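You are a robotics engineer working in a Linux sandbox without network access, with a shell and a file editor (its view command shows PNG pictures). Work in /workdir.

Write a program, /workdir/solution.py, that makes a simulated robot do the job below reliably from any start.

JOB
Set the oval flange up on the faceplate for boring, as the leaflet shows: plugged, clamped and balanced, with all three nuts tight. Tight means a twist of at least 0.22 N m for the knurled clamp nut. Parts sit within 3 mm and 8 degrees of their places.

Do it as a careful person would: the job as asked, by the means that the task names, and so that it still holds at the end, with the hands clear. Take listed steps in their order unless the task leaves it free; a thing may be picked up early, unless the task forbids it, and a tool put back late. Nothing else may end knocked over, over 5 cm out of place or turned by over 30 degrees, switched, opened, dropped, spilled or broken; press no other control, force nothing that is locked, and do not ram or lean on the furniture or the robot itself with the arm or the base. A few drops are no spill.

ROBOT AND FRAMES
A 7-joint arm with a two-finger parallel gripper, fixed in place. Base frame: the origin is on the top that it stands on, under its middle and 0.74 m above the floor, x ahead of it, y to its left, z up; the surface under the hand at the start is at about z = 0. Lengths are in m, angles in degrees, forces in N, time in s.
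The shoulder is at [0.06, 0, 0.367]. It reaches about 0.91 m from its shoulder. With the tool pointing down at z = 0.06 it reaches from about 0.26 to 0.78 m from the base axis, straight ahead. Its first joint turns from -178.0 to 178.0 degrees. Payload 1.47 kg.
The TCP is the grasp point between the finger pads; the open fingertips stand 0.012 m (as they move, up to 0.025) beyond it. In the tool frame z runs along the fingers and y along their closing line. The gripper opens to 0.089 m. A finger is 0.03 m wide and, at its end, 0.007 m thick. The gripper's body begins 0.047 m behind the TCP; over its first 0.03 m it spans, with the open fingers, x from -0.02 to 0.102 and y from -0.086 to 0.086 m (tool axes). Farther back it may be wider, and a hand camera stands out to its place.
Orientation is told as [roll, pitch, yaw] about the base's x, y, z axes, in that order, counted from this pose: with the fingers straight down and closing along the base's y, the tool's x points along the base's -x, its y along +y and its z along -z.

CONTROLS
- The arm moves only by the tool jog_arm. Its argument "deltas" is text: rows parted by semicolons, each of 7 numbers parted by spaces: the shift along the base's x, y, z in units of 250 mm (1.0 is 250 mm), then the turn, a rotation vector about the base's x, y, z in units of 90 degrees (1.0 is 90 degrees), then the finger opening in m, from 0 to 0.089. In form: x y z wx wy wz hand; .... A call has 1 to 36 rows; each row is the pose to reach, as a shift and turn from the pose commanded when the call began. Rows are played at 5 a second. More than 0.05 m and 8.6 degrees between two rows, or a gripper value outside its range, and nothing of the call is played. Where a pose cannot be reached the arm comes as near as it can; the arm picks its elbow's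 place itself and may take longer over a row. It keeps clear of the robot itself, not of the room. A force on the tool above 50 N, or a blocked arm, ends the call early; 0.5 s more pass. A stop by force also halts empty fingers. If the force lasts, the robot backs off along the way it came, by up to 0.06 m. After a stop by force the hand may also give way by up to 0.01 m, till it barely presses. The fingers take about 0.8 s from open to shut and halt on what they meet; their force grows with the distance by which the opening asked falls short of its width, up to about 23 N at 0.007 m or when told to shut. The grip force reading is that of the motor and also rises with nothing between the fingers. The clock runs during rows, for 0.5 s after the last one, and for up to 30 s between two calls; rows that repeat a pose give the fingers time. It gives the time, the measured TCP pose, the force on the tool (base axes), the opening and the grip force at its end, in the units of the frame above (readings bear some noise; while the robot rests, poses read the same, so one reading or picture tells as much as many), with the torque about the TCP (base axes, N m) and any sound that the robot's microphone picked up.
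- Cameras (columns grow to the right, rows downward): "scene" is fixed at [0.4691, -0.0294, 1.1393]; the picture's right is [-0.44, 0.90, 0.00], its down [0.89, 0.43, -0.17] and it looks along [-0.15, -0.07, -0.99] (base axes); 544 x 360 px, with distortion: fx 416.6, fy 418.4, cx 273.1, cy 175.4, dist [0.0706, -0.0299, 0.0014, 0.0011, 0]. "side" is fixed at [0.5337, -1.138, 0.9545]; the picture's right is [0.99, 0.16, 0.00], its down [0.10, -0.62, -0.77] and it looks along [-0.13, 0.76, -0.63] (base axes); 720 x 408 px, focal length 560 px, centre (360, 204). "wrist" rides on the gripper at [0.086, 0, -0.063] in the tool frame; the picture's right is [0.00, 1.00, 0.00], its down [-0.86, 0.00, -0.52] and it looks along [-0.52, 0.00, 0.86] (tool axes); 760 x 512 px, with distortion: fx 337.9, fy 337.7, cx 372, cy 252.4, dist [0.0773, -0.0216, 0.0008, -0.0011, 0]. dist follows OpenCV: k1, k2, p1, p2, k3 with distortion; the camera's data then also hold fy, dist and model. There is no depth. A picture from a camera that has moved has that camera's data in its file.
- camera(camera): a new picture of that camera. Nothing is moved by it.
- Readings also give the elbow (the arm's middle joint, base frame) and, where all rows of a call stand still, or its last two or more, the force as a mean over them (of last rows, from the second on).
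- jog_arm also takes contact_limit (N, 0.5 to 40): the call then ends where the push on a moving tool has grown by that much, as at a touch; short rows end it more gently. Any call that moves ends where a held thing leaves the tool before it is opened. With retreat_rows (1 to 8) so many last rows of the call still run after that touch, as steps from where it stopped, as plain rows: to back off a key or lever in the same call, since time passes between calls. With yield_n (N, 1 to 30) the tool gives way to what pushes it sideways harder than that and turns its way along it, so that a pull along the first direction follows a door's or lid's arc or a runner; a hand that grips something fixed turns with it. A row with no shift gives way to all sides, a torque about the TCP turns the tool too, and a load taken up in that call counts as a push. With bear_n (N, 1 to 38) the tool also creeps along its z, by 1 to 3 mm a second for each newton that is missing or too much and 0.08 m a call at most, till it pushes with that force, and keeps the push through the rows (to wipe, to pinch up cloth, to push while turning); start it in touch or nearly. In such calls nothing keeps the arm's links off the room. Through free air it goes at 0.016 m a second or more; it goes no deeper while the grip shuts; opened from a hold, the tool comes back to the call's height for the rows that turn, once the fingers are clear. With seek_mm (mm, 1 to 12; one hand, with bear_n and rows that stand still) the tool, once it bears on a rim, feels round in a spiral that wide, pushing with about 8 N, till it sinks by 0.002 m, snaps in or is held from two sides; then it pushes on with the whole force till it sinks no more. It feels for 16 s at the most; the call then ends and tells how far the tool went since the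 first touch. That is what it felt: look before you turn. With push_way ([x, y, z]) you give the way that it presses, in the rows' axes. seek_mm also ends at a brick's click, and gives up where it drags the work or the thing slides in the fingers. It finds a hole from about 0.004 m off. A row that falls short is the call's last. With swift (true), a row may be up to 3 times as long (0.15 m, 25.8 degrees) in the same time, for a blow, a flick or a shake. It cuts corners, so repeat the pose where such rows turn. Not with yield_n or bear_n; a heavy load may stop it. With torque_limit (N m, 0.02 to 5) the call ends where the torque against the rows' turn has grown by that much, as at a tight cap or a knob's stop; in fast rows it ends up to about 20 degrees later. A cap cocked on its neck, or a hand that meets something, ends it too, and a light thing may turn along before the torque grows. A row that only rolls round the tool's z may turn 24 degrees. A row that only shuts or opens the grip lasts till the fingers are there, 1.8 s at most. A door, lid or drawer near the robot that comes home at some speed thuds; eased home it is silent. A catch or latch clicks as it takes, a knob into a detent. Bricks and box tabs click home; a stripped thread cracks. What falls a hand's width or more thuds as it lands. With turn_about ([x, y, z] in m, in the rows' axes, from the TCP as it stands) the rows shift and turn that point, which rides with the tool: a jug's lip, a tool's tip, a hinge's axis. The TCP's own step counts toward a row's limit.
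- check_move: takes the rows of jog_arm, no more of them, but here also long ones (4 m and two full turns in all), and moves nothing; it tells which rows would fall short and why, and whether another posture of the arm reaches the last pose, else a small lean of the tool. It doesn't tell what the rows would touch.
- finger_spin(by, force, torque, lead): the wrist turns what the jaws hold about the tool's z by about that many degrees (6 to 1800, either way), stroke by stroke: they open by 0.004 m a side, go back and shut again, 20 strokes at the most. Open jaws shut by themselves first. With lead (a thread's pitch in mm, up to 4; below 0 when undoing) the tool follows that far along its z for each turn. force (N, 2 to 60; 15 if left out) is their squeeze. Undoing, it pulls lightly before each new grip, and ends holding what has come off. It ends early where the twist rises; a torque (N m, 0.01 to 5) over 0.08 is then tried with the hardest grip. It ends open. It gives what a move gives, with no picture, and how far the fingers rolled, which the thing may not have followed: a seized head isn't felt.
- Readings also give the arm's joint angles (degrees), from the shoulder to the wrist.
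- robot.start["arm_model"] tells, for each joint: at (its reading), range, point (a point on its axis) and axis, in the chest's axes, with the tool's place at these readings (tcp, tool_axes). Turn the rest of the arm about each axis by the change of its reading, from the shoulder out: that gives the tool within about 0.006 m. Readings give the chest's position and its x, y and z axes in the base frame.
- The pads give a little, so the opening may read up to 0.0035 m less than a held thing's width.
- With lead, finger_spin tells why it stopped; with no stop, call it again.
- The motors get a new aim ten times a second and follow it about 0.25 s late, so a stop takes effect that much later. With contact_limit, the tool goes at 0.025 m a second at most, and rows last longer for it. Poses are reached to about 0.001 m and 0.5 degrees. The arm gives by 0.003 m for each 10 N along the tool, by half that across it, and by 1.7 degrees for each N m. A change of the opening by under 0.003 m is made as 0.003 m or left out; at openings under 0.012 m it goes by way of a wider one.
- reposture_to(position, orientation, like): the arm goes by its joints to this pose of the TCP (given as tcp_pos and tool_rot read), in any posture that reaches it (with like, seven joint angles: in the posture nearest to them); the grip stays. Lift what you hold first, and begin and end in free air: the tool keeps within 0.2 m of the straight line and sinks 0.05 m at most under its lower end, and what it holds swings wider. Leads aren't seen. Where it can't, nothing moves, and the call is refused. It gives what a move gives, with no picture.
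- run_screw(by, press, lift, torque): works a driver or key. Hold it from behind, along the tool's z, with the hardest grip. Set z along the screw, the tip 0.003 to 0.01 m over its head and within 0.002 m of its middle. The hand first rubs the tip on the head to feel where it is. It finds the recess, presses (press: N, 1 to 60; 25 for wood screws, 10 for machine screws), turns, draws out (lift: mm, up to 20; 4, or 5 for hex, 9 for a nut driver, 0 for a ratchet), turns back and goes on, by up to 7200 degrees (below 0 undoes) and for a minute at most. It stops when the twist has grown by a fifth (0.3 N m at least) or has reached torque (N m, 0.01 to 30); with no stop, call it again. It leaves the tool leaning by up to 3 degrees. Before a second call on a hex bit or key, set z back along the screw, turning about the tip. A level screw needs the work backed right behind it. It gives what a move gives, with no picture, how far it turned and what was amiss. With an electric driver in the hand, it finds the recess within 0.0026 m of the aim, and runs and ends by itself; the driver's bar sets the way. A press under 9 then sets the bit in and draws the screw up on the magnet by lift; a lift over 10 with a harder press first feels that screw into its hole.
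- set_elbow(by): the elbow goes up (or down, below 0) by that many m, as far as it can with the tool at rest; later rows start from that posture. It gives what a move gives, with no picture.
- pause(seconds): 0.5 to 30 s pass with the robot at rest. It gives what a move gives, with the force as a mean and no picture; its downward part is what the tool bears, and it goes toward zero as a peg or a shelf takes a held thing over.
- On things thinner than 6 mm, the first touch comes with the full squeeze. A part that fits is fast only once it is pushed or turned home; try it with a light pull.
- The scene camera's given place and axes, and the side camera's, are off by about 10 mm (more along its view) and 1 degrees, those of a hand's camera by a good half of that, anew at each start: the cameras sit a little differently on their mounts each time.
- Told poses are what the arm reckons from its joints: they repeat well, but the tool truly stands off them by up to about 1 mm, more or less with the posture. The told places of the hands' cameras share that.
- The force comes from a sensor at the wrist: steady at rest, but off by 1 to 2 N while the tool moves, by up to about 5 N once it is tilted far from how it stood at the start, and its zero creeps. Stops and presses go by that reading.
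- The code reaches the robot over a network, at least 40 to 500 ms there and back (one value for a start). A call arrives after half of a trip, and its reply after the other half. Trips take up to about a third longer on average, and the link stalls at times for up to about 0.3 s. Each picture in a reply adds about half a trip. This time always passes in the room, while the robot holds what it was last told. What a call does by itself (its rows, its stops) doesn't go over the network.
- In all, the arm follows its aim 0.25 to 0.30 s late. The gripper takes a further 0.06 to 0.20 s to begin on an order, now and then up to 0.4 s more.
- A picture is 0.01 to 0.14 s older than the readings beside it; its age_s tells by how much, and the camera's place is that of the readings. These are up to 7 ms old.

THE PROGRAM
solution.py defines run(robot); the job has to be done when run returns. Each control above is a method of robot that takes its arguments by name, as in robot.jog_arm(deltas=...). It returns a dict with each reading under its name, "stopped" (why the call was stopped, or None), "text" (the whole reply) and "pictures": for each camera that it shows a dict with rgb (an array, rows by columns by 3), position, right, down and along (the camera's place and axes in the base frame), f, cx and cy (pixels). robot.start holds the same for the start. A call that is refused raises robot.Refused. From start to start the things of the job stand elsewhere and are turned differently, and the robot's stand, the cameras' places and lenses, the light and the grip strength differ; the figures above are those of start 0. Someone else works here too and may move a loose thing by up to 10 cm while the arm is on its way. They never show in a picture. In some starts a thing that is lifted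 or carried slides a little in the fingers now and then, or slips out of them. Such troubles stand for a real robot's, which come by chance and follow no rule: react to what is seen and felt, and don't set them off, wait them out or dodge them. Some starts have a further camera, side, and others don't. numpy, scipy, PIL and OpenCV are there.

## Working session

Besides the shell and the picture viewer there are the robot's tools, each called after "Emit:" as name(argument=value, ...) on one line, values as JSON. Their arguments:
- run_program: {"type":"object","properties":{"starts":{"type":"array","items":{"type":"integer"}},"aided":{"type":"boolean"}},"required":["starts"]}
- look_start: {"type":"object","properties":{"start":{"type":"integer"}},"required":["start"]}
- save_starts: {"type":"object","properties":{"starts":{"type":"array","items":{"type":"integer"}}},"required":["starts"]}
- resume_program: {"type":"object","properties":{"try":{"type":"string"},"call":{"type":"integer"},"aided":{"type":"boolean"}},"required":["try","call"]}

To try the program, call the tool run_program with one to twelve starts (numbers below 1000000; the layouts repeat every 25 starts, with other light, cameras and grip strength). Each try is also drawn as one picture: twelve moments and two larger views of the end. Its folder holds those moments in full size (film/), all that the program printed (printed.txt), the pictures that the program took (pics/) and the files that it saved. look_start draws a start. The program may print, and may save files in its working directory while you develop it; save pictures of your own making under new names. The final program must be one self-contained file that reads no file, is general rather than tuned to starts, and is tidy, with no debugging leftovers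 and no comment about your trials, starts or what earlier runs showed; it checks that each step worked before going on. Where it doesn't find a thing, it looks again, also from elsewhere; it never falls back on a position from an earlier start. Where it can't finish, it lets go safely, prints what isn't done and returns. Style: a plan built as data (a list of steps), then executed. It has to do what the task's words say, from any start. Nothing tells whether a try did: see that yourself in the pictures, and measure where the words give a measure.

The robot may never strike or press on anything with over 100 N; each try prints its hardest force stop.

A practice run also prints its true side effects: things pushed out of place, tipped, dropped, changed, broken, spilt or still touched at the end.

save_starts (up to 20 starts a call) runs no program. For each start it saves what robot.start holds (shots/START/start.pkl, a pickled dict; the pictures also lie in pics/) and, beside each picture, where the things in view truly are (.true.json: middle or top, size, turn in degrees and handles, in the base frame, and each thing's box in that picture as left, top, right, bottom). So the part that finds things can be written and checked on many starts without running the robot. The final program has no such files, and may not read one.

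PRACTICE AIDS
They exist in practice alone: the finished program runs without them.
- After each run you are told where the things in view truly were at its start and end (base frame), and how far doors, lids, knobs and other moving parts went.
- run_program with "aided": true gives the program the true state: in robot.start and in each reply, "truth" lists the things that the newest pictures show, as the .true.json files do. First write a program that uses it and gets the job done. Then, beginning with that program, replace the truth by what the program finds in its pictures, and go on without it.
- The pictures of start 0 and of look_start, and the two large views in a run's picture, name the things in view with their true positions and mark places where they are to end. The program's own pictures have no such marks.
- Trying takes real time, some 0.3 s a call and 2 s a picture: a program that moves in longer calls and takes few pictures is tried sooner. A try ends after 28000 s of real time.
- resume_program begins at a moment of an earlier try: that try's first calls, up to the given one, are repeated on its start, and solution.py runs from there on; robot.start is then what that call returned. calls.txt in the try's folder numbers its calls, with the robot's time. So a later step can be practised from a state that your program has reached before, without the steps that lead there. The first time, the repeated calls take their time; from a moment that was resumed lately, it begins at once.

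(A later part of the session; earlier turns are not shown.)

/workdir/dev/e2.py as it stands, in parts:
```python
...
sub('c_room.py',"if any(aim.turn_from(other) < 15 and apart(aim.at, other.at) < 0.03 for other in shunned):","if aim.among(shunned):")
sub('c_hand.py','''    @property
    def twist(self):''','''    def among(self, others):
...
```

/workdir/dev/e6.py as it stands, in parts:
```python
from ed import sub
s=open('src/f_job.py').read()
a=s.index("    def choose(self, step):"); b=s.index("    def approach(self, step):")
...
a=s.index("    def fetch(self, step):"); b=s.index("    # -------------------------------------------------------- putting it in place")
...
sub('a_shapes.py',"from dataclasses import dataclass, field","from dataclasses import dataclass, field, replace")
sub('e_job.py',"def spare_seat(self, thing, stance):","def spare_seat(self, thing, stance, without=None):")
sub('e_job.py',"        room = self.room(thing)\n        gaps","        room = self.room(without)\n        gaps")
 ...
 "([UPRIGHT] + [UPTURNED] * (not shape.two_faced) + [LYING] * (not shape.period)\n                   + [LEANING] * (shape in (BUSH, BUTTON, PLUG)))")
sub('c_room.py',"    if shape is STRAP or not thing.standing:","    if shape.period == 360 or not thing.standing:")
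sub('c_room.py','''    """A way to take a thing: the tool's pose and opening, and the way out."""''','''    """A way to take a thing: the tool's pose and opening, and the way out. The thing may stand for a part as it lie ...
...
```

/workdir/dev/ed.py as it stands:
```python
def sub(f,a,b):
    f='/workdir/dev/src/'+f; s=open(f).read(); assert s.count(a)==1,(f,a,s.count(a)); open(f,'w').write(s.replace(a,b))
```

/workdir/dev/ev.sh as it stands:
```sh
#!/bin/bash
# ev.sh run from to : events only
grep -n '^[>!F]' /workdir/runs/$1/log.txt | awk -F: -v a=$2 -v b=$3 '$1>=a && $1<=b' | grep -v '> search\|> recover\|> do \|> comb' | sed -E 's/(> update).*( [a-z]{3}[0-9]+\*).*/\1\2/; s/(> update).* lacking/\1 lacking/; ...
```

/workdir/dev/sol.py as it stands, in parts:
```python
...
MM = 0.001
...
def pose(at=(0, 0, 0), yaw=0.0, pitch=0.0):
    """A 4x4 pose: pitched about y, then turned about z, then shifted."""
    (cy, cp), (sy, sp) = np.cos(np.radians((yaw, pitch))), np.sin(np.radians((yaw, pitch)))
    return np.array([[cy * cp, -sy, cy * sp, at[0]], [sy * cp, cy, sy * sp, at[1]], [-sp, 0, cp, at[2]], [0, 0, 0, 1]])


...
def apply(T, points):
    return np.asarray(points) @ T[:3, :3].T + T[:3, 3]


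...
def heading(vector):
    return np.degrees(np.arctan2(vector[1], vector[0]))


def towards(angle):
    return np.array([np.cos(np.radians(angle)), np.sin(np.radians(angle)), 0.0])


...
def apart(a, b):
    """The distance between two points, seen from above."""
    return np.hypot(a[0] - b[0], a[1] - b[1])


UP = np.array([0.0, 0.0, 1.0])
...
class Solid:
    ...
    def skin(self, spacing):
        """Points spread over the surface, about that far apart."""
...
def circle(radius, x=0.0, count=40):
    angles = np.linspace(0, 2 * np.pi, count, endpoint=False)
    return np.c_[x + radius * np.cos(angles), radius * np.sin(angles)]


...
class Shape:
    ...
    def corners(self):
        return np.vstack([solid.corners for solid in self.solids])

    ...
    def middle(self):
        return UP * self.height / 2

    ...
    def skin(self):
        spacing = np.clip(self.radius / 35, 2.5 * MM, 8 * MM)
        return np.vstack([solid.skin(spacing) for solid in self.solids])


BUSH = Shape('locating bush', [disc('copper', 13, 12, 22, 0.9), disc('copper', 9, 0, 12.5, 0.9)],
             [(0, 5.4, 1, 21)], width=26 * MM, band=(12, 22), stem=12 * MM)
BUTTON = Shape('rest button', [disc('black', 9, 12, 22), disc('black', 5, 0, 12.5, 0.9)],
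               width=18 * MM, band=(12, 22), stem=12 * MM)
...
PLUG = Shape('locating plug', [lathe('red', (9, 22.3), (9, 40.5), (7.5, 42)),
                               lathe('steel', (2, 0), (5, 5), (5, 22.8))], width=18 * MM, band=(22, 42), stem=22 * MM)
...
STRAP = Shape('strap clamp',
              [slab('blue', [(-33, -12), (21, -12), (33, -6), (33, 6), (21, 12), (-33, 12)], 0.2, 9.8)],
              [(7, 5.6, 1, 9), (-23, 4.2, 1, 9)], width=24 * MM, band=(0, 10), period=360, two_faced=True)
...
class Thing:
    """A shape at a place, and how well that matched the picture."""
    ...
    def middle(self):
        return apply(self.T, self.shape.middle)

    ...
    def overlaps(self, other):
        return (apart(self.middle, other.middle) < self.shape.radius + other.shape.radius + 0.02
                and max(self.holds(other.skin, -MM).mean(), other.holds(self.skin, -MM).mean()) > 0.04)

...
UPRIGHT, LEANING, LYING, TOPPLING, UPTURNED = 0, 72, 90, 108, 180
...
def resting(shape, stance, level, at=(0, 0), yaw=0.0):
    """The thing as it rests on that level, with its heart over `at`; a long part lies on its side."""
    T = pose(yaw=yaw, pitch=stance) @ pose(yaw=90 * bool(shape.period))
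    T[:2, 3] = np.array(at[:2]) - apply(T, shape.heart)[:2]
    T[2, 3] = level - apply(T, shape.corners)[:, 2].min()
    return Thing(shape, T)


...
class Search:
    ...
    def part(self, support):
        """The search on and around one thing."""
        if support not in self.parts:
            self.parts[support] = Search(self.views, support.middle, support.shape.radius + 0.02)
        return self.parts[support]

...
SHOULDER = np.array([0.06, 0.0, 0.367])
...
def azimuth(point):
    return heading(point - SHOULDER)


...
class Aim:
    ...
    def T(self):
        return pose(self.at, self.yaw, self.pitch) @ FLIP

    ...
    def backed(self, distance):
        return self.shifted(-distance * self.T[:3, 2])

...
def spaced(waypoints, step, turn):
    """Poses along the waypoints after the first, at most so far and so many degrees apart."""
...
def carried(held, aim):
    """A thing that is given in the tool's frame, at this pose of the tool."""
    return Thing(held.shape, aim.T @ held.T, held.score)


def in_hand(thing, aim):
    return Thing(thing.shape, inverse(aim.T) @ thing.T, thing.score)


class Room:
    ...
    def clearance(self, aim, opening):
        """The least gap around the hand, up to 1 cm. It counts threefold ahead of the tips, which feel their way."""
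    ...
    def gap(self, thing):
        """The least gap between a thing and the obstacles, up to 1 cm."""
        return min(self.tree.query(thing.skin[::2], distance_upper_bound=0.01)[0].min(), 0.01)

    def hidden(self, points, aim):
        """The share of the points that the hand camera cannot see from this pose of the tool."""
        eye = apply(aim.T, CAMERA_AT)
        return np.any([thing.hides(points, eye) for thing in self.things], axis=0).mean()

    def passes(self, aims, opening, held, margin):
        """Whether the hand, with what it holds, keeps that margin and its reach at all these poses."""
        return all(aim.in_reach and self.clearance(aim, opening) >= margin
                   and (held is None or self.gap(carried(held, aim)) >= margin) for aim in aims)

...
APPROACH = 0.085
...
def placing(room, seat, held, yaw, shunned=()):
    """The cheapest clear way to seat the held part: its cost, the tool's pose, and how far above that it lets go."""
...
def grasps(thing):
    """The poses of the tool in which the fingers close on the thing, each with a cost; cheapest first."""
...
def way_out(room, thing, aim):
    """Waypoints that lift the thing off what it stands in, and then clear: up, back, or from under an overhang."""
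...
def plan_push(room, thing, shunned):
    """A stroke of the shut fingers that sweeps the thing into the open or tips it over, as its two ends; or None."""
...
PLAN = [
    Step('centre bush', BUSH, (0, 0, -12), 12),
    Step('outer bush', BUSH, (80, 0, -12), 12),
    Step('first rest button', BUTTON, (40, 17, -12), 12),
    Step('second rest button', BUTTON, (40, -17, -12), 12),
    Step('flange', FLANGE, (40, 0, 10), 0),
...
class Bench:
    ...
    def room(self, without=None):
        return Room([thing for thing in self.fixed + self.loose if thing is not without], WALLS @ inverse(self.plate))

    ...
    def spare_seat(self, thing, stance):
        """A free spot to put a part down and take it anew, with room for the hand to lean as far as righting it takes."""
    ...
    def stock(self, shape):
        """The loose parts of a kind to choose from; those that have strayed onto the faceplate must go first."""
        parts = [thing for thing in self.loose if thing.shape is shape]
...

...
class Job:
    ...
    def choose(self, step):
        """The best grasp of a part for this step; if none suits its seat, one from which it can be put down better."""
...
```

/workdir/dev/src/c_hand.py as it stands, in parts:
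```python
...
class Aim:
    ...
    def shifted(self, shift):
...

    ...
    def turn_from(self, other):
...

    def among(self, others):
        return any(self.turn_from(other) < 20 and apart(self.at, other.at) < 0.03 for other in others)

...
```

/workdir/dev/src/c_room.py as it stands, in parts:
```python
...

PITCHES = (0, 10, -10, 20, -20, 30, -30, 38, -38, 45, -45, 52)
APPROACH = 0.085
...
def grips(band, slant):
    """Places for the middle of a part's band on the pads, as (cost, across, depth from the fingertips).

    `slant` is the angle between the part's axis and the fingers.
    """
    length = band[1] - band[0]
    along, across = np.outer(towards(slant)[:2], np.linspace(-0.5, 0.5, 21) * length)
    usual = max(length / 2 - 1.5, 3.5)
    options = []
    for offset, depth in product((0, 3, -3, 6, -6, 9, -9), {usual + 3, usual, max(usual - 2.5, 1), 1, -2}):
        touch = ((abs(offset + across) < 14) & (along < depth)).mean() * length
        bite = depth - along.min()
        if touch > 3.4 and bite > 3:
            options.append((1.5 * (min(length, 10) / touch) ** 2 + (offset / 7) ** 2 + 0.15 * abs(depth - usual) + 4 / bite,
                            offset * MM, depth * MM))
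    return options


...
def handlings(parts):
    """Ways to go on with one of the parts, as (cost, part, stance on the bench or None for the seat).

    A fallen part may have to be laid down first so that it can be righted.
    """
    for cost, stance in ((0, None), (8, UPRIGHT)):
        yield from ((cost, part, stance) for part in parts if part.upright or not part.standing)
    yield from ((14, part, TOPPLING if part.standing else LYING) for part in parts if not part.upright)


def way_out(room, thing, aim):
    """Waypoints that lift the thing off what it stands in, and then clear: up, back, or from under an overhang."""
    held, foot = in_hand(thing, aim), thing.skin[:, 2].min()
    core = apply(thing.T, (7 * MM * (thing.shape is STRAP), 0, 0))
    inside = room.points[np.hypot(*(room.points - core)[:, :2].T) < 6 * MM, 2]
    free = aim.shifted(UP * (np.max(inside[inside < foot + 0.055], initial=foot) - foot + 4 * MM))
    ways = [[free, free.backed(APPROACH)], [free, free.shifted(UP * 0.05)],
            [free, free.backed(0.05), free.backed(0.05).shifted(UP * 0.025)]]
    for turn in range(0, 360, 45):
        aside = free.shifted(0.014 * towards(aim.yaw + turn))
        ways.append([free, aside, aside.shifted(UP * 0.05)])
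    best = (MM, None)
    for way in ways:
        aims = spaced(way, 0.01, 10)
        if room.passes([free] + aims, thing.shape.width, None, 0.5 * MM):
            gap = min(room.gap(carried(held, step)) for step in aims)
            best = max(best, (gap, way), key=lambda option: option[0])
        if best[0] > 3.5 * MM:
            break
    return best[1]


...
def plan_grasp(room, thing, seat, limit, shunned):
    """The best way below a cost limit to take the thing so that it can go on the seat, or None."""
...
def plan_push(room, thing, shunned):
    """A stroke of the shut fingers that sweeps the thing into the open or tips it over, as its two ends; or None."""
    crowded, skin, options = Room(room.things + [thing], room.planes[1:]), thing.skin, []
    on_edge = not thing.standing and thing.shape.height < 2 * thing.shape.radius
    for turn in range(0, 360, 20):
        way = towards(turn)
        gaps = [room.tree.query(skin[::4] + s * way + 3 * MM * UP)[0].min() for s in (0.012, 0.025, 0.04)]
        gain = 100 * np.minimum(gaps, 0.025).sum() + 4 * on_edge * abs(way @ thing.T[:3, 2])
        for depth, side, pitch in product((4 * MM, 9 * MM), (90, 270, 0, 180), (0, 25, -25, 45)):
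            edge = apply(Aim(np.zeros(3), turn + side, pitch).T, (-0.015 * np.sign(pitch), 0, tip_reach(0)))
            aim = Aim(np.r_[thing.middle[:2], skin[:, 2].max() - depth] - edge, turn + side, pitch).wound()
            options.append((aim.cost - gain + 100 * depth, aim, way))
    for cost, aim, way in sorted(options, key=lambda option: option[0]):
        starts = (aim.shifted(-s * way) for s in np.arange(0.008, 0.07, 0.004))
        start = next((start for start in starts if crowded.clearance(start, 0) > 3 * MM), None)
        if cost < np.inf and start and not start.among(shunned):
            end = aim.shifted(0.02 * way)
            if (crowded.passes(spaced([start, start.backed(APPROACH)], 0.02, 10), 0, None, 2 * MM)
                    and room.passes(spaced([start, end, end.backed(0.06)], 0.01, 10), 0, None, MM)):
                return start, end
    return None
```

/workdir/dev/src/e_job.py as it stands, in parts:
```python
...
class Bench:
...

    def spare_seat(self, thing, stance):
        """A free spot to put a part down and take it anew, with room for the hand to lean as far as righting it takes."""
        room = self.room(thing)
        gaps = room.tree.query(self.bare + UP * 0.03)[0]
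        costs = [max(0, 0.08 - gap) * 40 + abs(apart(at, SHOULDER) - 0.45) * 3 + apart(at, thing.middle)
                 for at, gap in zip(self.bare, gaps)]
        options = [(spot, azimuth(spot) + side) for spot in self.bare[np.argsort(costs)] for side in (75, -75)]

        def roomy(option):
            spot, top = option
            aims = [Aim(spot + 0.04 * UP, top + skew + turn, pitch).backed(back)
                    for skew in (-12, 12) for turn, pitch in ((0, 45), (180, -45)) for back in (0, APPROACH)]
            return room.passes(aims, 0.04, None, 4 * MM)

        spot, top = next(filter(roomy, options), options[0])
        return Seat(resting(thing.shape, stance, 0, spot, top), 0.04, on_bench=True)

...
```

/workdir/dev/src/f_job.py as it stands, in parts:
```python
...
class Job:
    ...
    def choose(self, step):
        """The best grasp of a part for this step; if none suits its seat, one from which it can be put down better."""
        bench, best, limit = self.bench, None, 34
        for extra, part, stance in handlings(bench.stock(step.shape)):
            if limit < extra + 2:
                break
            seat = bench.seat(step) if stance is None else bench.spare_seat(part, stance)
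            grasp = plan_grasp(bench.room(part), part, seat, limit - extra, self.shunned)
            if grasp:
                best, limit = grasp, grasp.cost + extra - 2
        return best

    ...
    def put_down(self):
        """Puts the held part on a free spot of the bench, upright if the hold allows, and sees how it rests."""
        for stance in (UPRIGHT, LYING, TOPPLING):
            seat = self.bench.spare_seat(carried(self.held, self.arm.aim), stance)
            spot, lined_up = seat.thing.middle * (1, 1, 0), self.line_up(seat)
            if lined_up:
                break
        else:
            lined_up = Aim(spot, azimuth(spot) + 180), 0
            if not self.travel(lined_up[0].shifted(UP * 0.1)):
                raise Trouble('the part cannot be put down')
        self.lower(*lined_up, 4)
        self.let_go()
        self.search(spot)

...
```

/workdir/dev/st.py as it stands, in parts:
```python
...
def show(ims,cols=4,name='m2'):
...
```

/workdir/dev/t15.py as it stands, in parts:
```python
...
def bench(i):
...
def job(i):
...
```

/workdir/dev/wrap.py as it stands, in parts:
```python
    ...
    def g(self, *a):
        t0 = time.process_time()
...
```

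View /workdir/pics/m2.png

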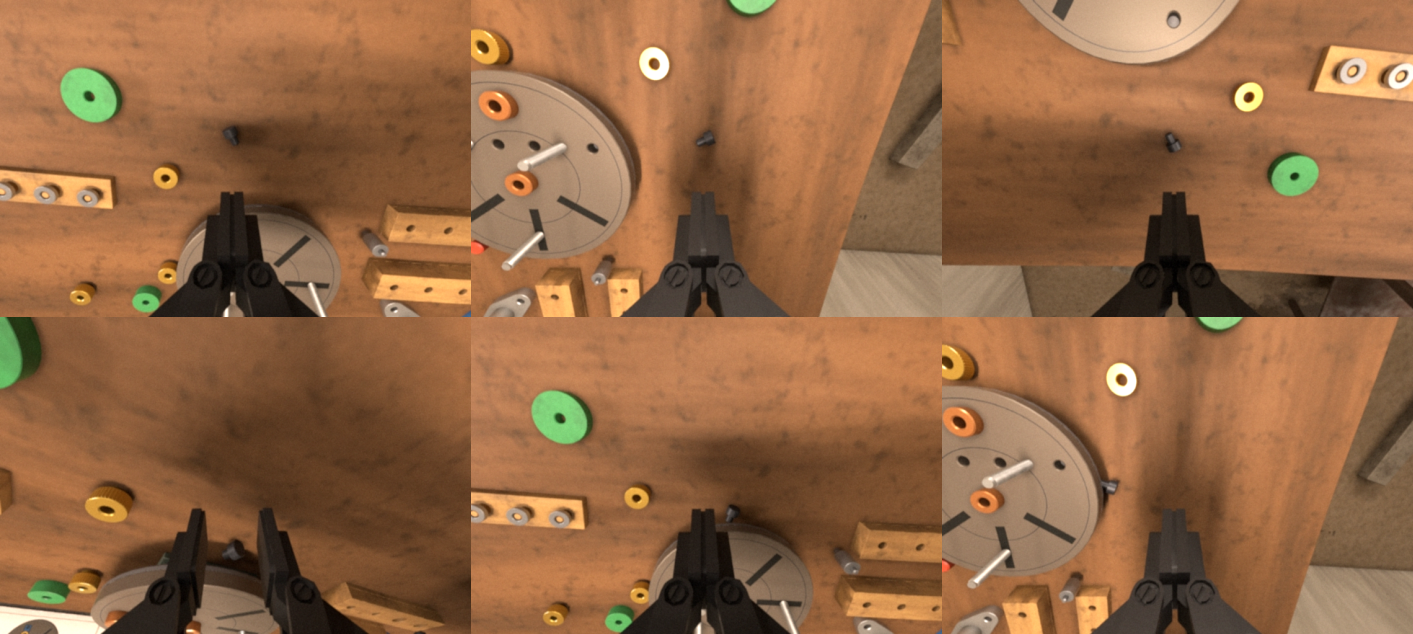

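```bash
cd /workdir/dev; for s in 12 13 15 17 18; do echo "== $s"; n=$(grep -n '^! fetch\|^! line\|^! fit' ../runs/016_start$s/log.txt | head -1 | cut -d: -f1); ./ev.sh 016_start$s $((n-14)) $((n+62)) 210 | grep -v 'measure_hold\|> lower\|> inspect' | head -14; grep END ../runs/016_start$s/log.txt | cut -c1-60; done
```

```text
== 12
266:> check first strap = True 
268:> choose second strap 
274:> push clamp([148.8 211.7 4.6] z[0, 0, 1.0] y100 s0.90) 
275:! fetch second strap Trouble the strap clamp cannot be gripped as it lies
286:> update lacking [] 
289:> choose second strap = Grasp(6.0 clamp([111.7 241.4 4.6] z[0, 0, 1.0] y95 s0.94) Aim([112.1 236.3 27.4] y275 tw198 p-10.0) o36) 
294:> recognise clamp([111.7 241.4 4.6] z[0, 0, 1.0] y95 s0.94) = clamp([112.2 241.7 4.6] z[0, 0, 1.0] y95 s0.95) 
298:> fetch second strap clamp([9.0 0 21.5] z[-0.17, 0, -0.98] y0) 
303:> line_up seat = Aim([429.8 -191.3 95.5] y225 tw252 p-9.8) 0.0mm 
310:> check second strap = True 
312:> choose large weight = Grasp(1.7 weight([594.3 -365.5 7.2] z[0, 0, 1.0] y0 s0.97) Aim([594.3 -365.5 23.3] y150 tw184 p0.0) o68) 
317:> recognise weight([594.3 -365.5 7.2] z[0, 0, 1.0] y0 s0.97) = weight([594.1 -365.9 7.3] z[0, 0, 1.0] y0 s0.95) 
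321:> fetch large weight weight([0 0 16.1] z[0, 0, -1.0] y-30) 
326:> line_up seat = Aim([390.3 -72.5 69.1] y150 tw162 p0.2) 0.0mm 
END real 2947.95 cpu 74.95 rss 405 {'jog_arm': 977.855382204
== 13
251:> check second heel post = True 
253:> choose first strap = Grasp(4.5 clamp([359.8 200.9 4.7] z[0, 0, 1.0] y20 s0.94) Aim([359.8 200.9 26.3] y200 tw166 p0.0) o36) 
258:> recognise clamp([359.8 200.9 4.7] z[0, 0, 1.0] y20 s0.94) = clamp([359.8 200.8 4.9] z[0, 0, 1.0] y20 s0.95) 
262:! fetch first strap Trouble the strap clamp has left the fingers
273:> update lacking [] 
276:> choose first strap = Grasp(4.5 clamp([359.8 202.9 5.2] z[0, 0, 1.0] y21 s0.95) Aim([359.8 202.9 26.7] y201 tw167 p0.0) o36) 
281:> recognise clamp([359.8 202.9 5.2] z[0, 0, 1.0] y21 s0.95) = clamp([359.7 203.1 5.1] z[0, 0, 1.0] y21 s0.95) 
285:> fetch first strap clamp([0 0 21.5] z[0, 0, -1.0] y0) 
291:> line_up seat = Aim([470.0 -9.6 94.3] y45 tw46 p-0.5) 0.0mm 
298:> check first strap = True 
300:> choose second strap = Grasp(4.3 clamp([272.8 417.1 5.0] z[0, 0, 1.0] y-101 s0.90) Aim([272.8 417.1 26.5] y259 tw196 p0.0) o36) 
306:> recognise clamp([272.8 417.1 5.0] z[0, 0, 1.0] y-101 s0.90) = clamp([273.1 417.0 4.9] z[0, 0, 1.0] y-101 s0.96) 
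310:> fetch second strap clamp([0 0 21.5] z[0, 0, -1.0] y-180) 
316:> line_up seat = Aim([398.4 -81.1 94.4] y45 tw59 p0.2) 0.0mm 
END real 2567.26 cpu 66.96 rss 391 {'jog_arm': 925.145362138
== 15
116:> check second rest button = True 
118:> choose flange = Grasp(1.5 flange([439.8 53.2 13.8] z[0, 0, 1.0] y148 s0.84) Aim([442.9 53.8 37.6] y190 tw182 p-10.0) o44) 
123:> recognise flange([439.8 53.2 13.8] z[0, 0, 1.0] y148 s0.84) 
124:! fetch flange Trouble the oval flange is not where it was
135:> update lacking [] 
138:> choose flange = Grasp(1.3 flange([379.7 65.2 13.9] z[0, 0, 1.0] y148 s0.78) Aim([382.8 65.8 37.6] y190 tw178 p-10.0) o44) 
143:> recognise flange([379.7 65.2 13.9] z[0, 0, 1.0] y148 s0.78) = flange([379.4 64.9 13.9] z[0, 0, 1.0] y148 s0.69) 
147:> fetch flange flange([1.0 0 24.0] z[-0.17, 0, -0.98] y-137) 
152:> line_up seat = Aim([509.4 -187.4 95.3] y177 tw200 p-9.9) 0.0mm 
159:> check flange = True 
161:> choose centre plug = Grasp(1.3 plug([208.5 301.0 20.9] z[0, 0, 1.0] y0 s0.79) Aim([208.5 301.0 48.4] y240 tw176 p0.0) o30) 
166:> recognise plug([208.5 301.0 20.9] z[0, 0, 1.0] y0 s0.79) = plug([208.4 301.1 20.9] z[0, 0, 1.0] y0 s0.75) 
170:> fetch centre plug plug([0 0 27.5] z[0, 0, -1.0] y60) 
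175:> line_up seat = Aim([477.7 -158.4 95.8] y150 tw171 p0.0) 0.0mm 
END real 2327.40 cpu 72.17 rss 401 {'jog_arm': 1004.44136285
== 17
70:> check outer bush = True 
72:> choose first rest button = Grasp(4.9 button([301.4 -78.7 10.7] z[0, 0, 1.0] y-0 s0.82) Aim([304.9 -80.0 37.9] y160 tw178 p-10.0) o30) cpu5
77:> recognise button([301.4 -78.7 10.7] z[0, 0, 1.0] y-0 s0.82) 
78:! fetch first rest button Trouble the rest button is not where it was
89:> update but80*
92:> choose first rest button = Grasp(3.3 button([350.3 -201.7 11.2] z[0, 0, 1.0] y-0 s0.85) Aim([350.3 -201.7 38.7] y150 tw185 p0.0) o30) 
97:> recognise button([350.3 -201.7 11.2] z[0, 0, 1.0] y-0 s0.85) = button([350.2 -201.6 11.2] z[0, 0, 1.0] y-0 s0.82) 
101:> fetch first rest button button([0 0 27.5] z[0, 0, -1.0] y-30) 
106:> line_up seat = Aim([517.1 -104.8 73.3] y210 tw223 p0.2) 0.0mm 
124:> check first rest button = True 
126:> choose second rest button = Grasp(11.1 button([259.2 -120.5 9.0] z[-0.7, -0.71, -0.01] y38 s0.80) Aim([244.3 -135.6 28.5] y225 tw262 p52.0) o30) cpu3
131:> recognise button([259.2 -120.5 9.0] z[-0.7, -0.71, -0.01] y38 s0.80) = button([258.6 -120.8 8.9] z[-0.71, -0.71, 0] y24 s0.79) 
135:> fetch second rest button button([-2.3 0 28.7] z[-0.62, 0, -0.78] y180) cpu3
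136:> line_up seat 
END real 2887.75 cpu 96.47 rss 405 {'jog_arm': 1028.45640683
== 18
93:> check first rest button = True 
95:> choose second rest button = Grasp(3.2 button([408.9 41.6 10.7] z[0, 0, 1.0] y0 s0.79) Aim([408.9 41.6 38.2] y190 tw183 p0.0) o30) 
100:> recognise button([408.9 41.6 10.7] z[0, 0, 1.0] y0 s0.79) = button([408.6 41.3 10.6] z[0, 0, 1.0] y-0 s0.80) 
104:! fetch second rest button Trouble the fingers missed the rest button
115:> update but72*
118:> choose second rest button = Grasp(13.6 button([402.5 123.9 7.9] z[-0.08, 0.94, 0.33] y94 s0.72) Aim([400.8 144.4 29.0] y275 tw252 p-45.0) o30) cpu4
123:> recognise button([402.5 123.9 7.9] z[-0.08, 0.94, 0.33] y94 s0.72) = button([402.6 125.4 7.6] z[-0.09, 0.94, 0.31] y95 s0.86) 
127:> fetch second rest button button([0.4 0 29.4] z[0.44, 0, -0.9] y0) cpu4
136:> line_up seat = Aim([483.8 -138.2 74.3] y225 tw243 p25.8) 2.5mm 
143:> check second rest button = True 
145:> choose flange = Grasp(1.1 flange([519.5 70.9 13.7] z[0, 0, 1.0] y135 s0.75) Aim([519.5 70.9 37.7] y190 tw181 p0.0) o44) 
150:> recognise flange([519.5 70.9 13.7] z[0, 0, 1.0] y135 s0.75) = flange([519.5 70.8 13.8] z[0, 0, 1.0] y135 s0.62) 
154:> fetch flange flange([0 0 24.1] z[0, 0, -1.0] y-125) 
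159:> line_up seat = Aim([505.0 -116.4 93.2] y189 tw204 p-0.4) 0.0mm 
END real 2401.41 cpu 83.21 rss 401 {'jog_arm': 880.085443258
```

```bash
cd /workdir/dev; cat > u4.py <<'E'
"""offline chain test: random displaced/fallen parts. usage: u4.py seed n [case indices]"""
from t15 import *
CASES=[(2,LYING),(2,LEANING),(2,UPTURNED),(0,LEANING),(0,UPTURNED),(5,LEANING),(5,LYING),(7,LYING),(16,LYING),(16,UPTURNED),(13,UPRIGHT),(9,UPRIGHT),(4,UPRIGHT),(11,UPRIGHT),(16,UPRIGHT),(0,LYING),(2,UPRIGHT)]
def chain(J,step,rng):
    B=J.bench; out=[]; J.strokes=[]
    for k in range(7):
        seat=B.seat(step); g=J.choose(step)
        if g is None:
            t=B.stock(step.shape)[0]; p=plan_push(B.room(t),t,J.strokes)
            if p is None: return ' '.join(out+['NONE'])
            J.strokes.append(p[0]); way=p[1].at-p[0].at; way/=np.linalg.norm(way); B.loose.remove(t)
            B.loose.append(Thing(t.shape,pose(way*0.03)@t.T)); out.append('P'); continue
        t=g.thing; B.loose.remove(t); held=in_hand(t,g.aim); c,a,d=placing(B.room(),seat,held,g.aim.yaw)
        if a is not None: return ' '.join(out+['S%d/%d d%d c%d'%(g.aim.pitch,a.pitch,d*1000,g.cost)])
        for stance in (UPRIGHT,LYING,TOPPLING):
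            seat=B.spare_seat(carried(held,g.way_out[-1]),stance); c,a,d=placing(B.room(),seat,held,g.aim.yaw)
            if a: break
        else: return ' '.join(out+['NOPUT'])
        th=carried(held,a); out.append('%s%d/%d d%d c%d'%({UPRIGHT:'U',LYING:'L',TOPPLING:'T'}[stance],g.aim.pitch,a.pitch,d*1000,g.cost))
        rest=0 if not stance else {BUSH:LEANING,BUTTON:(LYING,LEANING)[rng.random()<.3],PLUG:LYING}.get(t.shape,LYING)
        B.loose.append(resting(t.shape,rest,0,th.middle,heading(th.T[:3,1])-90 if stance==UPRIGHT else heading(th.T[:3,2])+rng.normal(0,10)))
    return ' '.join(out+['LOOP'])
def case(seed,c):
    rng=np.random.default_rng(seed); k,stance=CASES[c]
    i=int(rng.integers(12)); J=job(i); B=J.bench; step=PLAN[k]
    for s in PLAN[:k]:
        B.fitted[s]=B.seat(s).thing; L=[t for t in B.loose if t.shape is s.shape]
        if L: B.loose.remove(L[0])
    L=[t for t in B.loose if t.shape is step.shape]; old=L[rng.integers(len(L))]; B.loose.remove(old)
    while 1:
        t=resting(step.shape,stance,0,(old.middle+towards(rng.uniform(0,360))*rng.uniform(0.0,.1))[:2],rng.uniform(0,360))
        if B.room().gap(t)>0.001 and not any(t.overlaps(o) for o in B.fixed+B.loose) and apart(t.middle,B.plate[:3,3])>0.108: break
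    for o in [o for o in B.loose if o.shape is step.shape]: B.loose.remove(o); B.furniture.append(o)
    B.loose.append(t); return J,step,t,rng,i
if __name__=='__main__':
  s0,n=int(sys.argv[1]),int(sys.argv[2])
  for c in map(int,sys.argv[3:]) if sys.argv[3:] else range(len(CASES)):
    res=[]; t0=time.time()
    for seed in range(s0,s0+n):
        J,step,t,rng,i=case(seed*100+c,c); r='r%.0f R%.0f'%(apart(t.middle,J.bench.plate[:3,3])*1000,apart(t.middle,SHOULDER)*1000); o=chain(J,step,rng)
        res.append(o+(' <%d L%d %s>'%(seed,i,r) if o[-4:] in('NONE','LOOP','OPUT') else ''))
    print(c,step.shape.name,CASES[c][1],'t%.0f'%((time.time()-t0)/n),' | '.join(res),flush=True)
E
(timeout 550 python u4.py 0 8 0 1 2 > o1.txt 2>&1 & timeout 550 python u4.py 0 8 3 4 6 7 > o2.txt 2>&1; wait); cat o1.txt o2.txt
```

```text
0 rest button 90 t9 L-10/-9 d0 c3 U-38/52 d0 c10 S0/0 d0 c3 | P L10/10 d0 c7 U-38/52 d0 c10 S0/0 d0 c3 | L0/0 d0 c4 L0/0 d0 c2 L0/0 d0 c2 S20/-52 d5 c12 | L-10/-10 d0 c3 U52/-37 d0 c10 S0/0 d0 c3 | L-10/-10 d0 c3 U-38/52 d0 c10 S0/0 d0 c3 | NONE <5 L7 r119 R365> | L-10/-10 d0 c3 L-10/-10 d0 c2 U-38/52 d0 c10 S0/0 d0 c2 | L30/29 d0 c9 L-10/-9 d0 c3 U-20/52 d0 c6 S0/0 d0 c3
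1 rest button 72 t8 P NONE <0 L5 r387 R452> | S52/-20 d5 c12 | S52/-19 d5 c12 | L10/-8 d0 c3 L0/0 d0 c2 S52/-20 d5 c13 | L-20/-1 d0 c7 U-38/52 d0 c10 S0/0 d0 c3 | L-10/8 d0 c3 L-10/-10 d0 c2 S-45/27 d5 c13 | U-20/52 d0 c6 S0/0 d0 c3 | L-10/-27 d0 c10 U-38/52 d0 c10 S0/0 d0 c3
2 rest button 180 t10 P T-38/34 d5 c15 L0/0 d0 c2 L0/0 d0 c2 L-10/-10 d0 c2 L0/0 d0 c2 L0/0 d0 c2 LOOP <0 L10 r153 R558> | T-20/52 d10 c15 U-38/52 d0 c10 S0/0 d0 c3 | NOPUT <2 L2 r478 R514> | NONE <3 L9 r122 R345> | T-30/42 d7 c15 L0/0 d0 c3 S20/-52 d5 c12 | P NOPUT <5 L2 r496 R490> | T-30/42 d7 c17 S52/-20 d5 c13 | T-38/34 d5 c15 L0/0 d0 c2 L-10/-10 d0 c2 S-45/27 d5 c13
3 locating bush 72 t7 NONE <0 L9 r288 R476> | L-10/-27 d0 c6 S-38/33 d5 c11 | L-20/-1 d0 c6 S-38/33 d5 c10 | S-38/33 d5 c11 | U-20/52 d0 c6 S0/0 d0 c2 | S20/-52 d5 c16 | S52/-20 d5 c16 | S52/-20 d5 c11
4 locating bush 180 t13 P P P P P P P LOOP <0 L8 r398 R347> | P P P P P P P LOOP <1 L8 r307 R332> | P P P P P P P LOOP <2 L8 r285 R358> | P P P P P P P LOOP <3 L9 r387 R376> | L-38/52 d7 c12 S-38/33 d5 c11 | T-38/34 d2 c13 S52/-19 d5 c11 | T-38/34 d2 c11 S52/-19 d5 c10 | P T38/-34 d2 c14 S52/-20 d5 c11
6 locating plug 90 t7 L0/0 d0 c1 S-45/45 d0 c11 | L0/0 d0 c2 S-45/45 d0 c11 | P L0/0 d0 c2 S-45/45 d0 c10 | S38/-52 d7 c16 | L-20/-20 d0 c5 S-38/52 d7 c12 | S-45/45 d2 c11 | S-45/45 d2 c11 | P L0/0 d0 c8 S-45/45 d0 c11
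7 heel post 90 t4 S-38/52 d2 c11 | L0/0 d0 c1 S52/-37 d0 c11 | L0/0 d0 c1 S-45/45 d5 c12 | S-38/52 d5 c13 | S52/-37 d0 c12 | L0/0 d0 c7 S52/-38 d0 c11 | S-38/52 d2 c12 | P P P P L-20/-19 d0 c6 S-38/52 d2 c12
```

```bash
cd /workdir/dev; cat ed.py; python - <<'E'
from ed import sub
sub('f_job.py','''        bench, best, limit = self.bench, None, 34
''','''        bench, best, limit = self.bench, None, np.inf
''')
sub('f_job.py','''plan_grasp(bench.room(part), part, seat, limit - extra, self.shunned)''','''plan_grasp(bench.room(part), part, seat, min(limit - extra, 36), self.shunned)''')
sub('c_room.py','''yield from ((14, part, TOPPLING''','''yield from ((24, part, TOPPLING''')
sub('c_room.py','''PITCHES = (0, 10, -10, 20, -20, 30, -30, 38, -38, 45, -45, 52)''','''PITCHES = (0, 10, -10, 20, -20, 30, -30, 38, -38, 45, -45, 52)''')
sub('c_room.py','''product((0, 3, -3, 6, -6, 9, -9), {usual''','''product(np.arange(-12, 15, 3), {usual''')
E
./build.sh dbg.py wrap.py; (timeout 570 python u4.py 0 8 0 1 2 > o1.txt 2>&1 & timeout 570 python u4.py 0 8 3 4 6 7 > o2.txt 2>&1; wait); cat o1.txt o2.txt
```

```text
def sub(f,a,b):
    f='/workdir/dev/src/'+f; s=open(f).read(); assert s.count(a)==1,(f,a,s.count(a)); open(f,'w').write(s.replace(a,b))
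0 rest button 90 t7 L-10/-9 d0 c3 U-38/52 d0 c10 S0/0 d0 c3 | P L10/10 d0 c7 U-38/52 d0 c10 S0/0 d0 c3 | L0/0 d0 c4 U-38/52 d0 c11 S0/0 d0 c3 | L-10/-10 d0 c3 U52/-37 d0 c10 S0/0 d0 c3 | L-10/-10 d0 c3 U-38/52 d0 c10 S0/0 d0 c3 | NONE <5 L7 r119 R365> | L-10/-10 d0 c3 L-10/-10 d0 c2 U-38/52 d0 c10 S0/0 d0 c2 | L30/29 d0 c9 U45/-45 d0 c12 S0/0 d0 c3
1 rest button 72 t7 P NONE <0 L5 r387 R452> | S52/-20 d5 c12 | S52/-19 d5 c12 | L10/-8 d0 c3 U-38/52 d0 c11 S0/0 d0 c3 | L-20/-1 d0 c7 U-38/52 d0 c10 S0/0 d0 c3 | L-10/8 d0 c3 U-38/52 d0 c11 S0/0 d0 c3 | U-20/52 d0 c6 S0/0 d0 c3 | L-10/-27 d0 c10 U-38/52 d0 c10 S0/0 d0 c3
2 rest button 180 t7 T-38/33 d10 c20 U-38/52 d0 c11 S0/0 d0 c3 | L-45/45 d12 c14 U-38/52 d0 c10 S0/0 d0 c3 | NOPUT <2 L2 r478 R514> | NONE <3 L9 r122 R345> | L52/-38 d10 c13 U-38/52 d0 c11 S0/0 d0 c2 | P NOPUT <5 L2 r496 R490> | T-45/26 d5 c16 S52/-20 d5 c12 | T-38/34 d5 c15 U-38/52 d0 c11 S0/0 d0 c3
3 locating bush 72 t5 S20/-52 d5 c23 | L-10/-27 d0 c6 S-38/33 d5 c11 | L-20/-1 d0 c6 S-38/33 d5 c10 | S-38/33 d5 c11 | U-20/52 d0 c6 S0/0 d0 c2 | S20/-52 d5 c16 | S52/-20 d5 c16 | S52/-20 d5 c11
4 locating bush 180 t14 T-45/27 d2 c12 S52/-20 d5 c11 | P P T-45/27 d0 c13 S52/-19 d5 c11 | T-45/27 d2 c12 S52/-19 d5 c11 | T52/-20 d0 c12 S38/-33 d5 c11 | L-38/52 d7 c12 S-38/33 d5 c11 | T52/-20 d0 c12 S-38/33 d5 c11 | T-38/34 d2 c11 S52/-19 d5 c10 | P L52/-38 d7 c13 S52/-20 d5 c11
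6 locating plug 90 t5 L0/0 d0 c1 S-45/45 d0 c11 | L0/0 d0 c2 S-45/45 d0 c11 | P S-38/52 d12 c18 | S38/-52 d7 c16 | L-20/-20 d0 c5 S-38/52 d7 c12 | S-45/45 d2 c11 | S-45/45 d2 c11 | L0/0 d0 c11 S-45/45 d0 c11
7 heel post 90 t5 S-38/52 d2 c11 | L0/0 d0 c1 S52/-37 d0 c11 | L0/0 d0 c1 S-45/45 d5 c12 | S-38/52 d5 c13 | S52/-37 d0 c12 | L0/0 d0 c7 S52/-38 d0 c11 | S-38/52 d2 c12 | P P P P L-20/-19 d0 c6 S-38/52 d2 c12
```

```bash
cd /workdir/dev; cat > u5.py <<'E'
from u4 import *
import st
def top(J,t,r=.12,px=300):
    B=J.bench; im=np.full((px,px,3),255,np.uint8); P=B.room(t).points; P=P[np.argsort(P[:,2])]
    f=lambda p: tuple(int(v) for v in (px/2-(p[1]-t.middle[1])/r*px/2, px/2-(p[0]-t.middle[0])/r*px/2))
    for p in P[(abs(P[:,:2]-t.middle[:2])<r).all(1)]:
        h=min(p[2]/.1,1); cv2.circle(im,f(p),2,(int(255*h),int(200*(1-abs(2*h-1))),int(255*(1-h))),-1)
    for p in t.skin: cv2.circle(im,f(p),1,(0,0,0),-1)
    cv2.line(im,f(t.middle),f(t.middle+.03*t.T[:3,2]),(255,0,255),1)
    cv2.arrowedLine(im,f(t.middle-.08*towards(azimuth(t.middle))),f(t.middle-.11*towards(azimuth(t.middle))),(0,0,0),1)
    cv2.rectangle(im,(0,0),(px-1,px-1),(0,0,0))
    return im
if __name__=='__main__':
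    ims=[]
    for a in sys.argv[1:]:
        c,seed=map(int,a.split(':')); J,step,t,rng,i=case(seed*100+c,c); im=top(J,t); cv2.putText(im,a,(4,16),0,.5,(0,0,0)); ims.append(im)
    st.show(ims,4)
E
python u5.py 0:5 0:1 1:0 2:2 2:3 2:5 4:1 4:7 6:2 7:7 0:6 0:0
```

```text
(no output)
```

View /workdir/pics/m2.png

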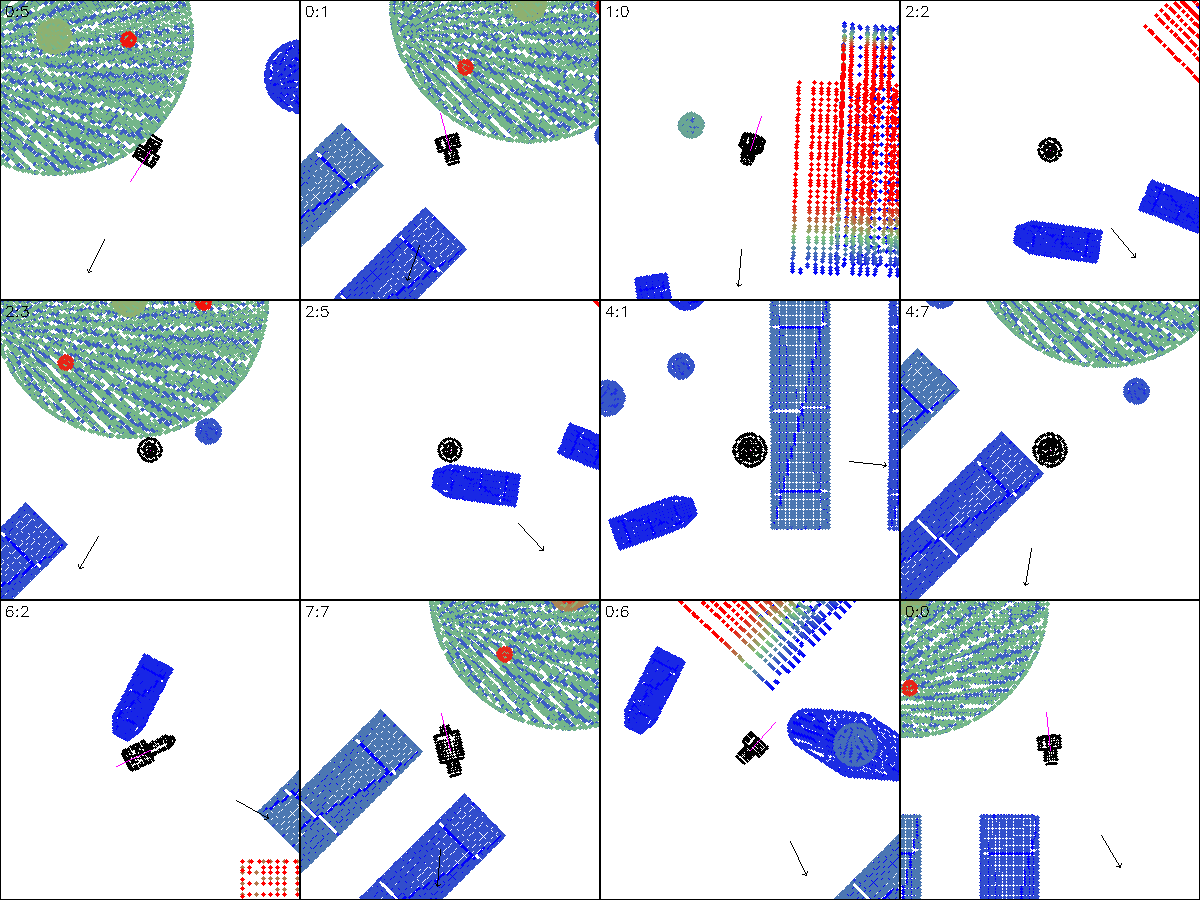

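```bash
cd /workdir/dev; python - <<'E'
from ed import sub
sub('c_room.py','''    held, foot = in_hand(thing, aim), thing.skin[:, 2].min()
    core = apply(thing.T, (7 * MM * (thing.shape is STRAP), 0, 0))
    inside = room.points[np.hypot(*(room.points - core)[:, :2].T) < 6 * MM, 2]
    free = aim.shifted(UP * (np.max(inside[inside < foot + 0.055], initial=foot) - foot + 4 * MM))
''','''    held, foot = in_hand(thing, aim), thing.skin[:, 2].min()
    core = apply(thing.T, (7 * MM * (thing.shape is STRAP), 0, 0))
    inside = room.points[np.hypot(*(room.points - core)[:, :2].T) < 6 * MM, 2]
    caught = thing.standing and (inside < foot + thing.shape.height).any()
    free = aim.shifted(UP * (np.max(inside[inside < foot + 0.055 * caught], initial=foot) - foot + 3 * MM))
''')
sub('c_room.py','''    A fallen part may have to be laid down first so that it can be righted.
''','''    A fallen part may have to be laid down first, or carried into the open, so that it can be righted.
''')
sub('c_room.py','''    yield from ((24, part, TOPPLING if part.standing else LYING) for part in parts if not part.upright)
''','''    fallen = [part for part in parts if not part.upright]
    yield from ((24, part, TOPPLING if part.standing else LYING) for part in fallen)
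    yield from ((46, part, UPTURNED) for part in fallen if part.standing)
''')
sub('e_job.py','''    def spare_seat(self, thing, stance):
        """A free spot to put a part down and take it anew, with room for the hand to lean as far as righting it takes."""
        room = self.room(thing)
        gaps = room.tree.query(self.bare + UP * 0.03)[0]
        costs = [max(0, 0.08 - gap) * 40 + abs(apart(at, SHOULDER) - 0.45) * 3 + apart(at, thing.middle)
                 for at, gap in zip(self.bare, gaps)]
''','''    def spare_seat(self, thing, stance):
        """A free spot to put a part down and take it anew, where the hand can lean as far as righting it takes."""
        room = self.room(thing)
        gaps = room.tree.query(self.bare + UP * 0.03)[0]
        costs = [max(0, 0.08 - gap) * 40 + abs(apart(at, SHOULDER) - 0.45) * 3 + apart(at, self.plate[:3, 3])
                 for at, gap in zip(self.bare, gaps)]
''')
sub('f_job.py','''for stance in (UPRIGHT, LYING, TOPPLING):''','''for stance in (UPRIGHT, LYING, TOPPLING, UPTURNED):''')
sub('c_hand.py','''    def among(self, others):
        return any(self.turn_from(other) < 20 and apart(self.at, other.at) < 0.03 for other in others)''','''    def among(self, others, within=0.03):
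        return any(self.turn_from(other) < 20 and apart(self.at, other.at) < within for other in others)''')
sub('c_room.py','''not start.among(shunned):
            end''','''not start.among(shunned, 0.01):
            end''')
E
sed -i "s/for stance in (UPRIGHT,LYING,TOPPLING):/for stance in (UPRIGHT,LYING,TOPPLING,UPTURNED):/; s/TOPPLING:'T'}/TOPPLING:'T',UPTURNED:'C'}/; s/rest=0 if not stance else/rest=stance if stance in (0,180) else/" u4.py
./build.sh dbg.py wrap.py; (timeout 570 python u4.py 0 12 0 1 2 > o1.txt 2>&1 & timeout 570 python u4.py 0 12 3 4 6 7 > o2.txt 2>&1; wait); cat o1.txt o2.txt | sed 's/ S0\/0 d0 c[0-9]//g'
```

```text
0 rest button 90 t8 L-10/-9 d0 c3 U-38/52 d0 c10 | P L10/10 d0 c7 U-38/52 d0 c10 | L0/0 d0 c4 U-38/52 d0 c11 | L-10/-10 d0 c3 U52/-37 d0 c10 | L-10/-10 d0 c3 U-38/52 d0 c10 | NONE <5 L7 r119 R365> | L-10/-10 d0 c3 U-38/52 d0 c10 | L30/29 d0 c9 U-38/52 d0 c10 | L-10/-10 d0 c3 S20/-52 d5 c12 | NONE <9 L7 r183 R525> | L-10/-10 d0 c3 U45/-45 d0 c11 | L10/10 d0 c11 S20/-52 d5 c13
1 rest button 72 t7 P NONE <0 L5 r387 R452> | S52/-20 d5 c12 | S52/-19 d5 c12 | L10/-8 d0 c3 U-38/52 d0 c11 | L-20/-1 d0 c6 U52/-38 d0 c10 | L-10/8 d0 c3 U-38/52 d0 c11 | U-20/52 d0 c6 | L-10/-27 d0 c10 U-38/52 d0 c10 | L0/18 d0 c4 U-38/52 d0 c10 | S20/-52 d5 c16 | S52/-20 d5 c13 | P L0/-18 d0 c10 U-38/52 d0 c10
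2 rest button 180 t10 T-38/33 d10 c20 U-38/52 d0 c11 | L-45/45 d12 c14 U-38/52 d0 c10 | T-45/27 d5 c16 U-38/52 d0 c10 | C0/0 d0 c6 L-45/45 d12 c14 S20/-52 d5 c15 | L52/-38 d12 c13 U-38/52 d0 c10 | T-30/42 d12 c22 U-38/52 d0 c11 | T-45/26 d5 c16 S52/-20 d5 c12 | T-38/34 d5 c15 U-38/52 d0 c11 | L52/-37 d10 c13 U-38/52 d0 c10 | T-38/34 d5 c15 S52/-20 d5 c12 | T-38/34 d5 c15 U-38/52 d0 c10 | L52/-37 d10 c13 U-38/52 d0 c10
3 locating bush 72 t8 S20/-52 d5 c23 | L-10/-27 d0 c6 S-38/33 d5 c11 | L-20/-1 d0 c6 S-38/33 d5 c10 | S-38/33 d5 c11 | U-20/52 d0 c6 | S20/-52 d5 c16 | S52/-20 d5 c16 | S52/-20 d5 c11 | L-10/8 d0 c3 S52/-19 d5 c11 | L0/-18 d0 c3 S-38/33 d5 c11 | S20/-52 d5 c16 | P P NONE <11 L5 r431 R486>
4 locating bush 180 t13 T-38/34 d2 c12 S52/-20 d5 c11 | C0/0 d0 c3 T-38/34 d2 c11 S-38/33 d5 c11 | T-38/34 d2 c12 S52/-20 d5 c10 | T-20/52 d5 c12 S-38/33 d5 c11 | L-38/52 d7 c12 S-38/33 d5 c11 | T52/-20 d0 c12 S-38/33 d5 c11 | T-38/34 d2 c11 S52/-19 d5 c10 | C0/0 d0 c4 L-38/52 d12 c11 S-38/33 d5 c11 | L-38/52 d7 c11 S52/-20 d5 c11 | T-20/52 d5 c12 S-38/33 d5 c11 | L52/-37 d7 c11 S-38/34 d5 c11 | T52/-20 d0 c11 S-38/33 d5 c11
6 locating plug 90 t7 L0/0 d0 c1 S52/-38 d2 c10 | L0/0 d0 c2 S-45/45 d0 c11 | P S-38/52 d12 c18 | S38/-52 d7 c16 | L-20/-20 d0 c4 S-38/52 d7 c14 | S-45/45 d2 c11 | S-45/45 d2 c11 | L0/0 d0 c10 S-45/45 d0 c11 | L0/0 d0 c4 S-45/45 d0 c10 | P P P L0/0 d0 c2 S52/-37 d2 c10 | L0/0 d0 c4 S-45/45 d0 c11 | NONE <11 L3 r119 R352>
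7 heel post 90 t6 S-38/52 d2 c11 | L0/0 d0 c1 S52/-37 d0 c11 | L0/0 d0 c1 S-45/45 d5 c12 | S-38/52 d5 c13 | S52/-37 d0 c12 | L0/0 d0 c8 S-45/45 d5 c11 | S-38/52 d2 c12 | P P P P L-20/-19 d0 c6 S-45/45 d5 c11 | NONE <8 L6 r109 R257> | L0/0 d0 c3 S45/-45 d5 c11 | L0/0 d0 c2 S-38/52 d2 c11 | L0/0 d0 c2 S-45/45 d0 c13
```

```bash
cd /workdir/dev; python u5.py 0:5 0:9 1:0 3:11 6:11 7:8 6:9 1:11; cat > u6.py <<'E'
from u4 import *
c,seed=map(int,sys.argv[1].split(':')); J,step,t,rng,i=case(seed*100+c,c); B=J.bench; room=B.room(t); seat=B.spare_seat(t,LYING); n=0
print(heading(t.T[:3,2])-azimuth(t.middle))
for cost,aim in grasps(t):
    clr=room.clearance(aim,t.shape.width+.006)
    if clr<.0007: continue
    held=in_hand(t,aim); n+=1
    if n<10: print('%.1f'%cost,'tw%.0f p%.0f'%(aim.twist,aim.pitch),'clr %.1f'%(1000*clr),'shut %.1f'%(1000*room.clearance(aim,t.shape.width)),'appr',room.passes(spaced([aim, aim.backed(APPROACH)], 0.02, 10), t.shape.width+.006, None, 0.7 * MM),'spare %.1f'%placing(room,seat,held,aim.yaw)[0],'out',way_out(room,t,aim) is not None,'hid %.1f'%room.hidden(apply(t.T, t.shape.solids[0].corners[::10]), aim.backed(.045)))
print(n)
E
python u6.py 0:5; python u6.py 0:9
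```

```text
174.79272019584332
0
114.12009469866457
0
```

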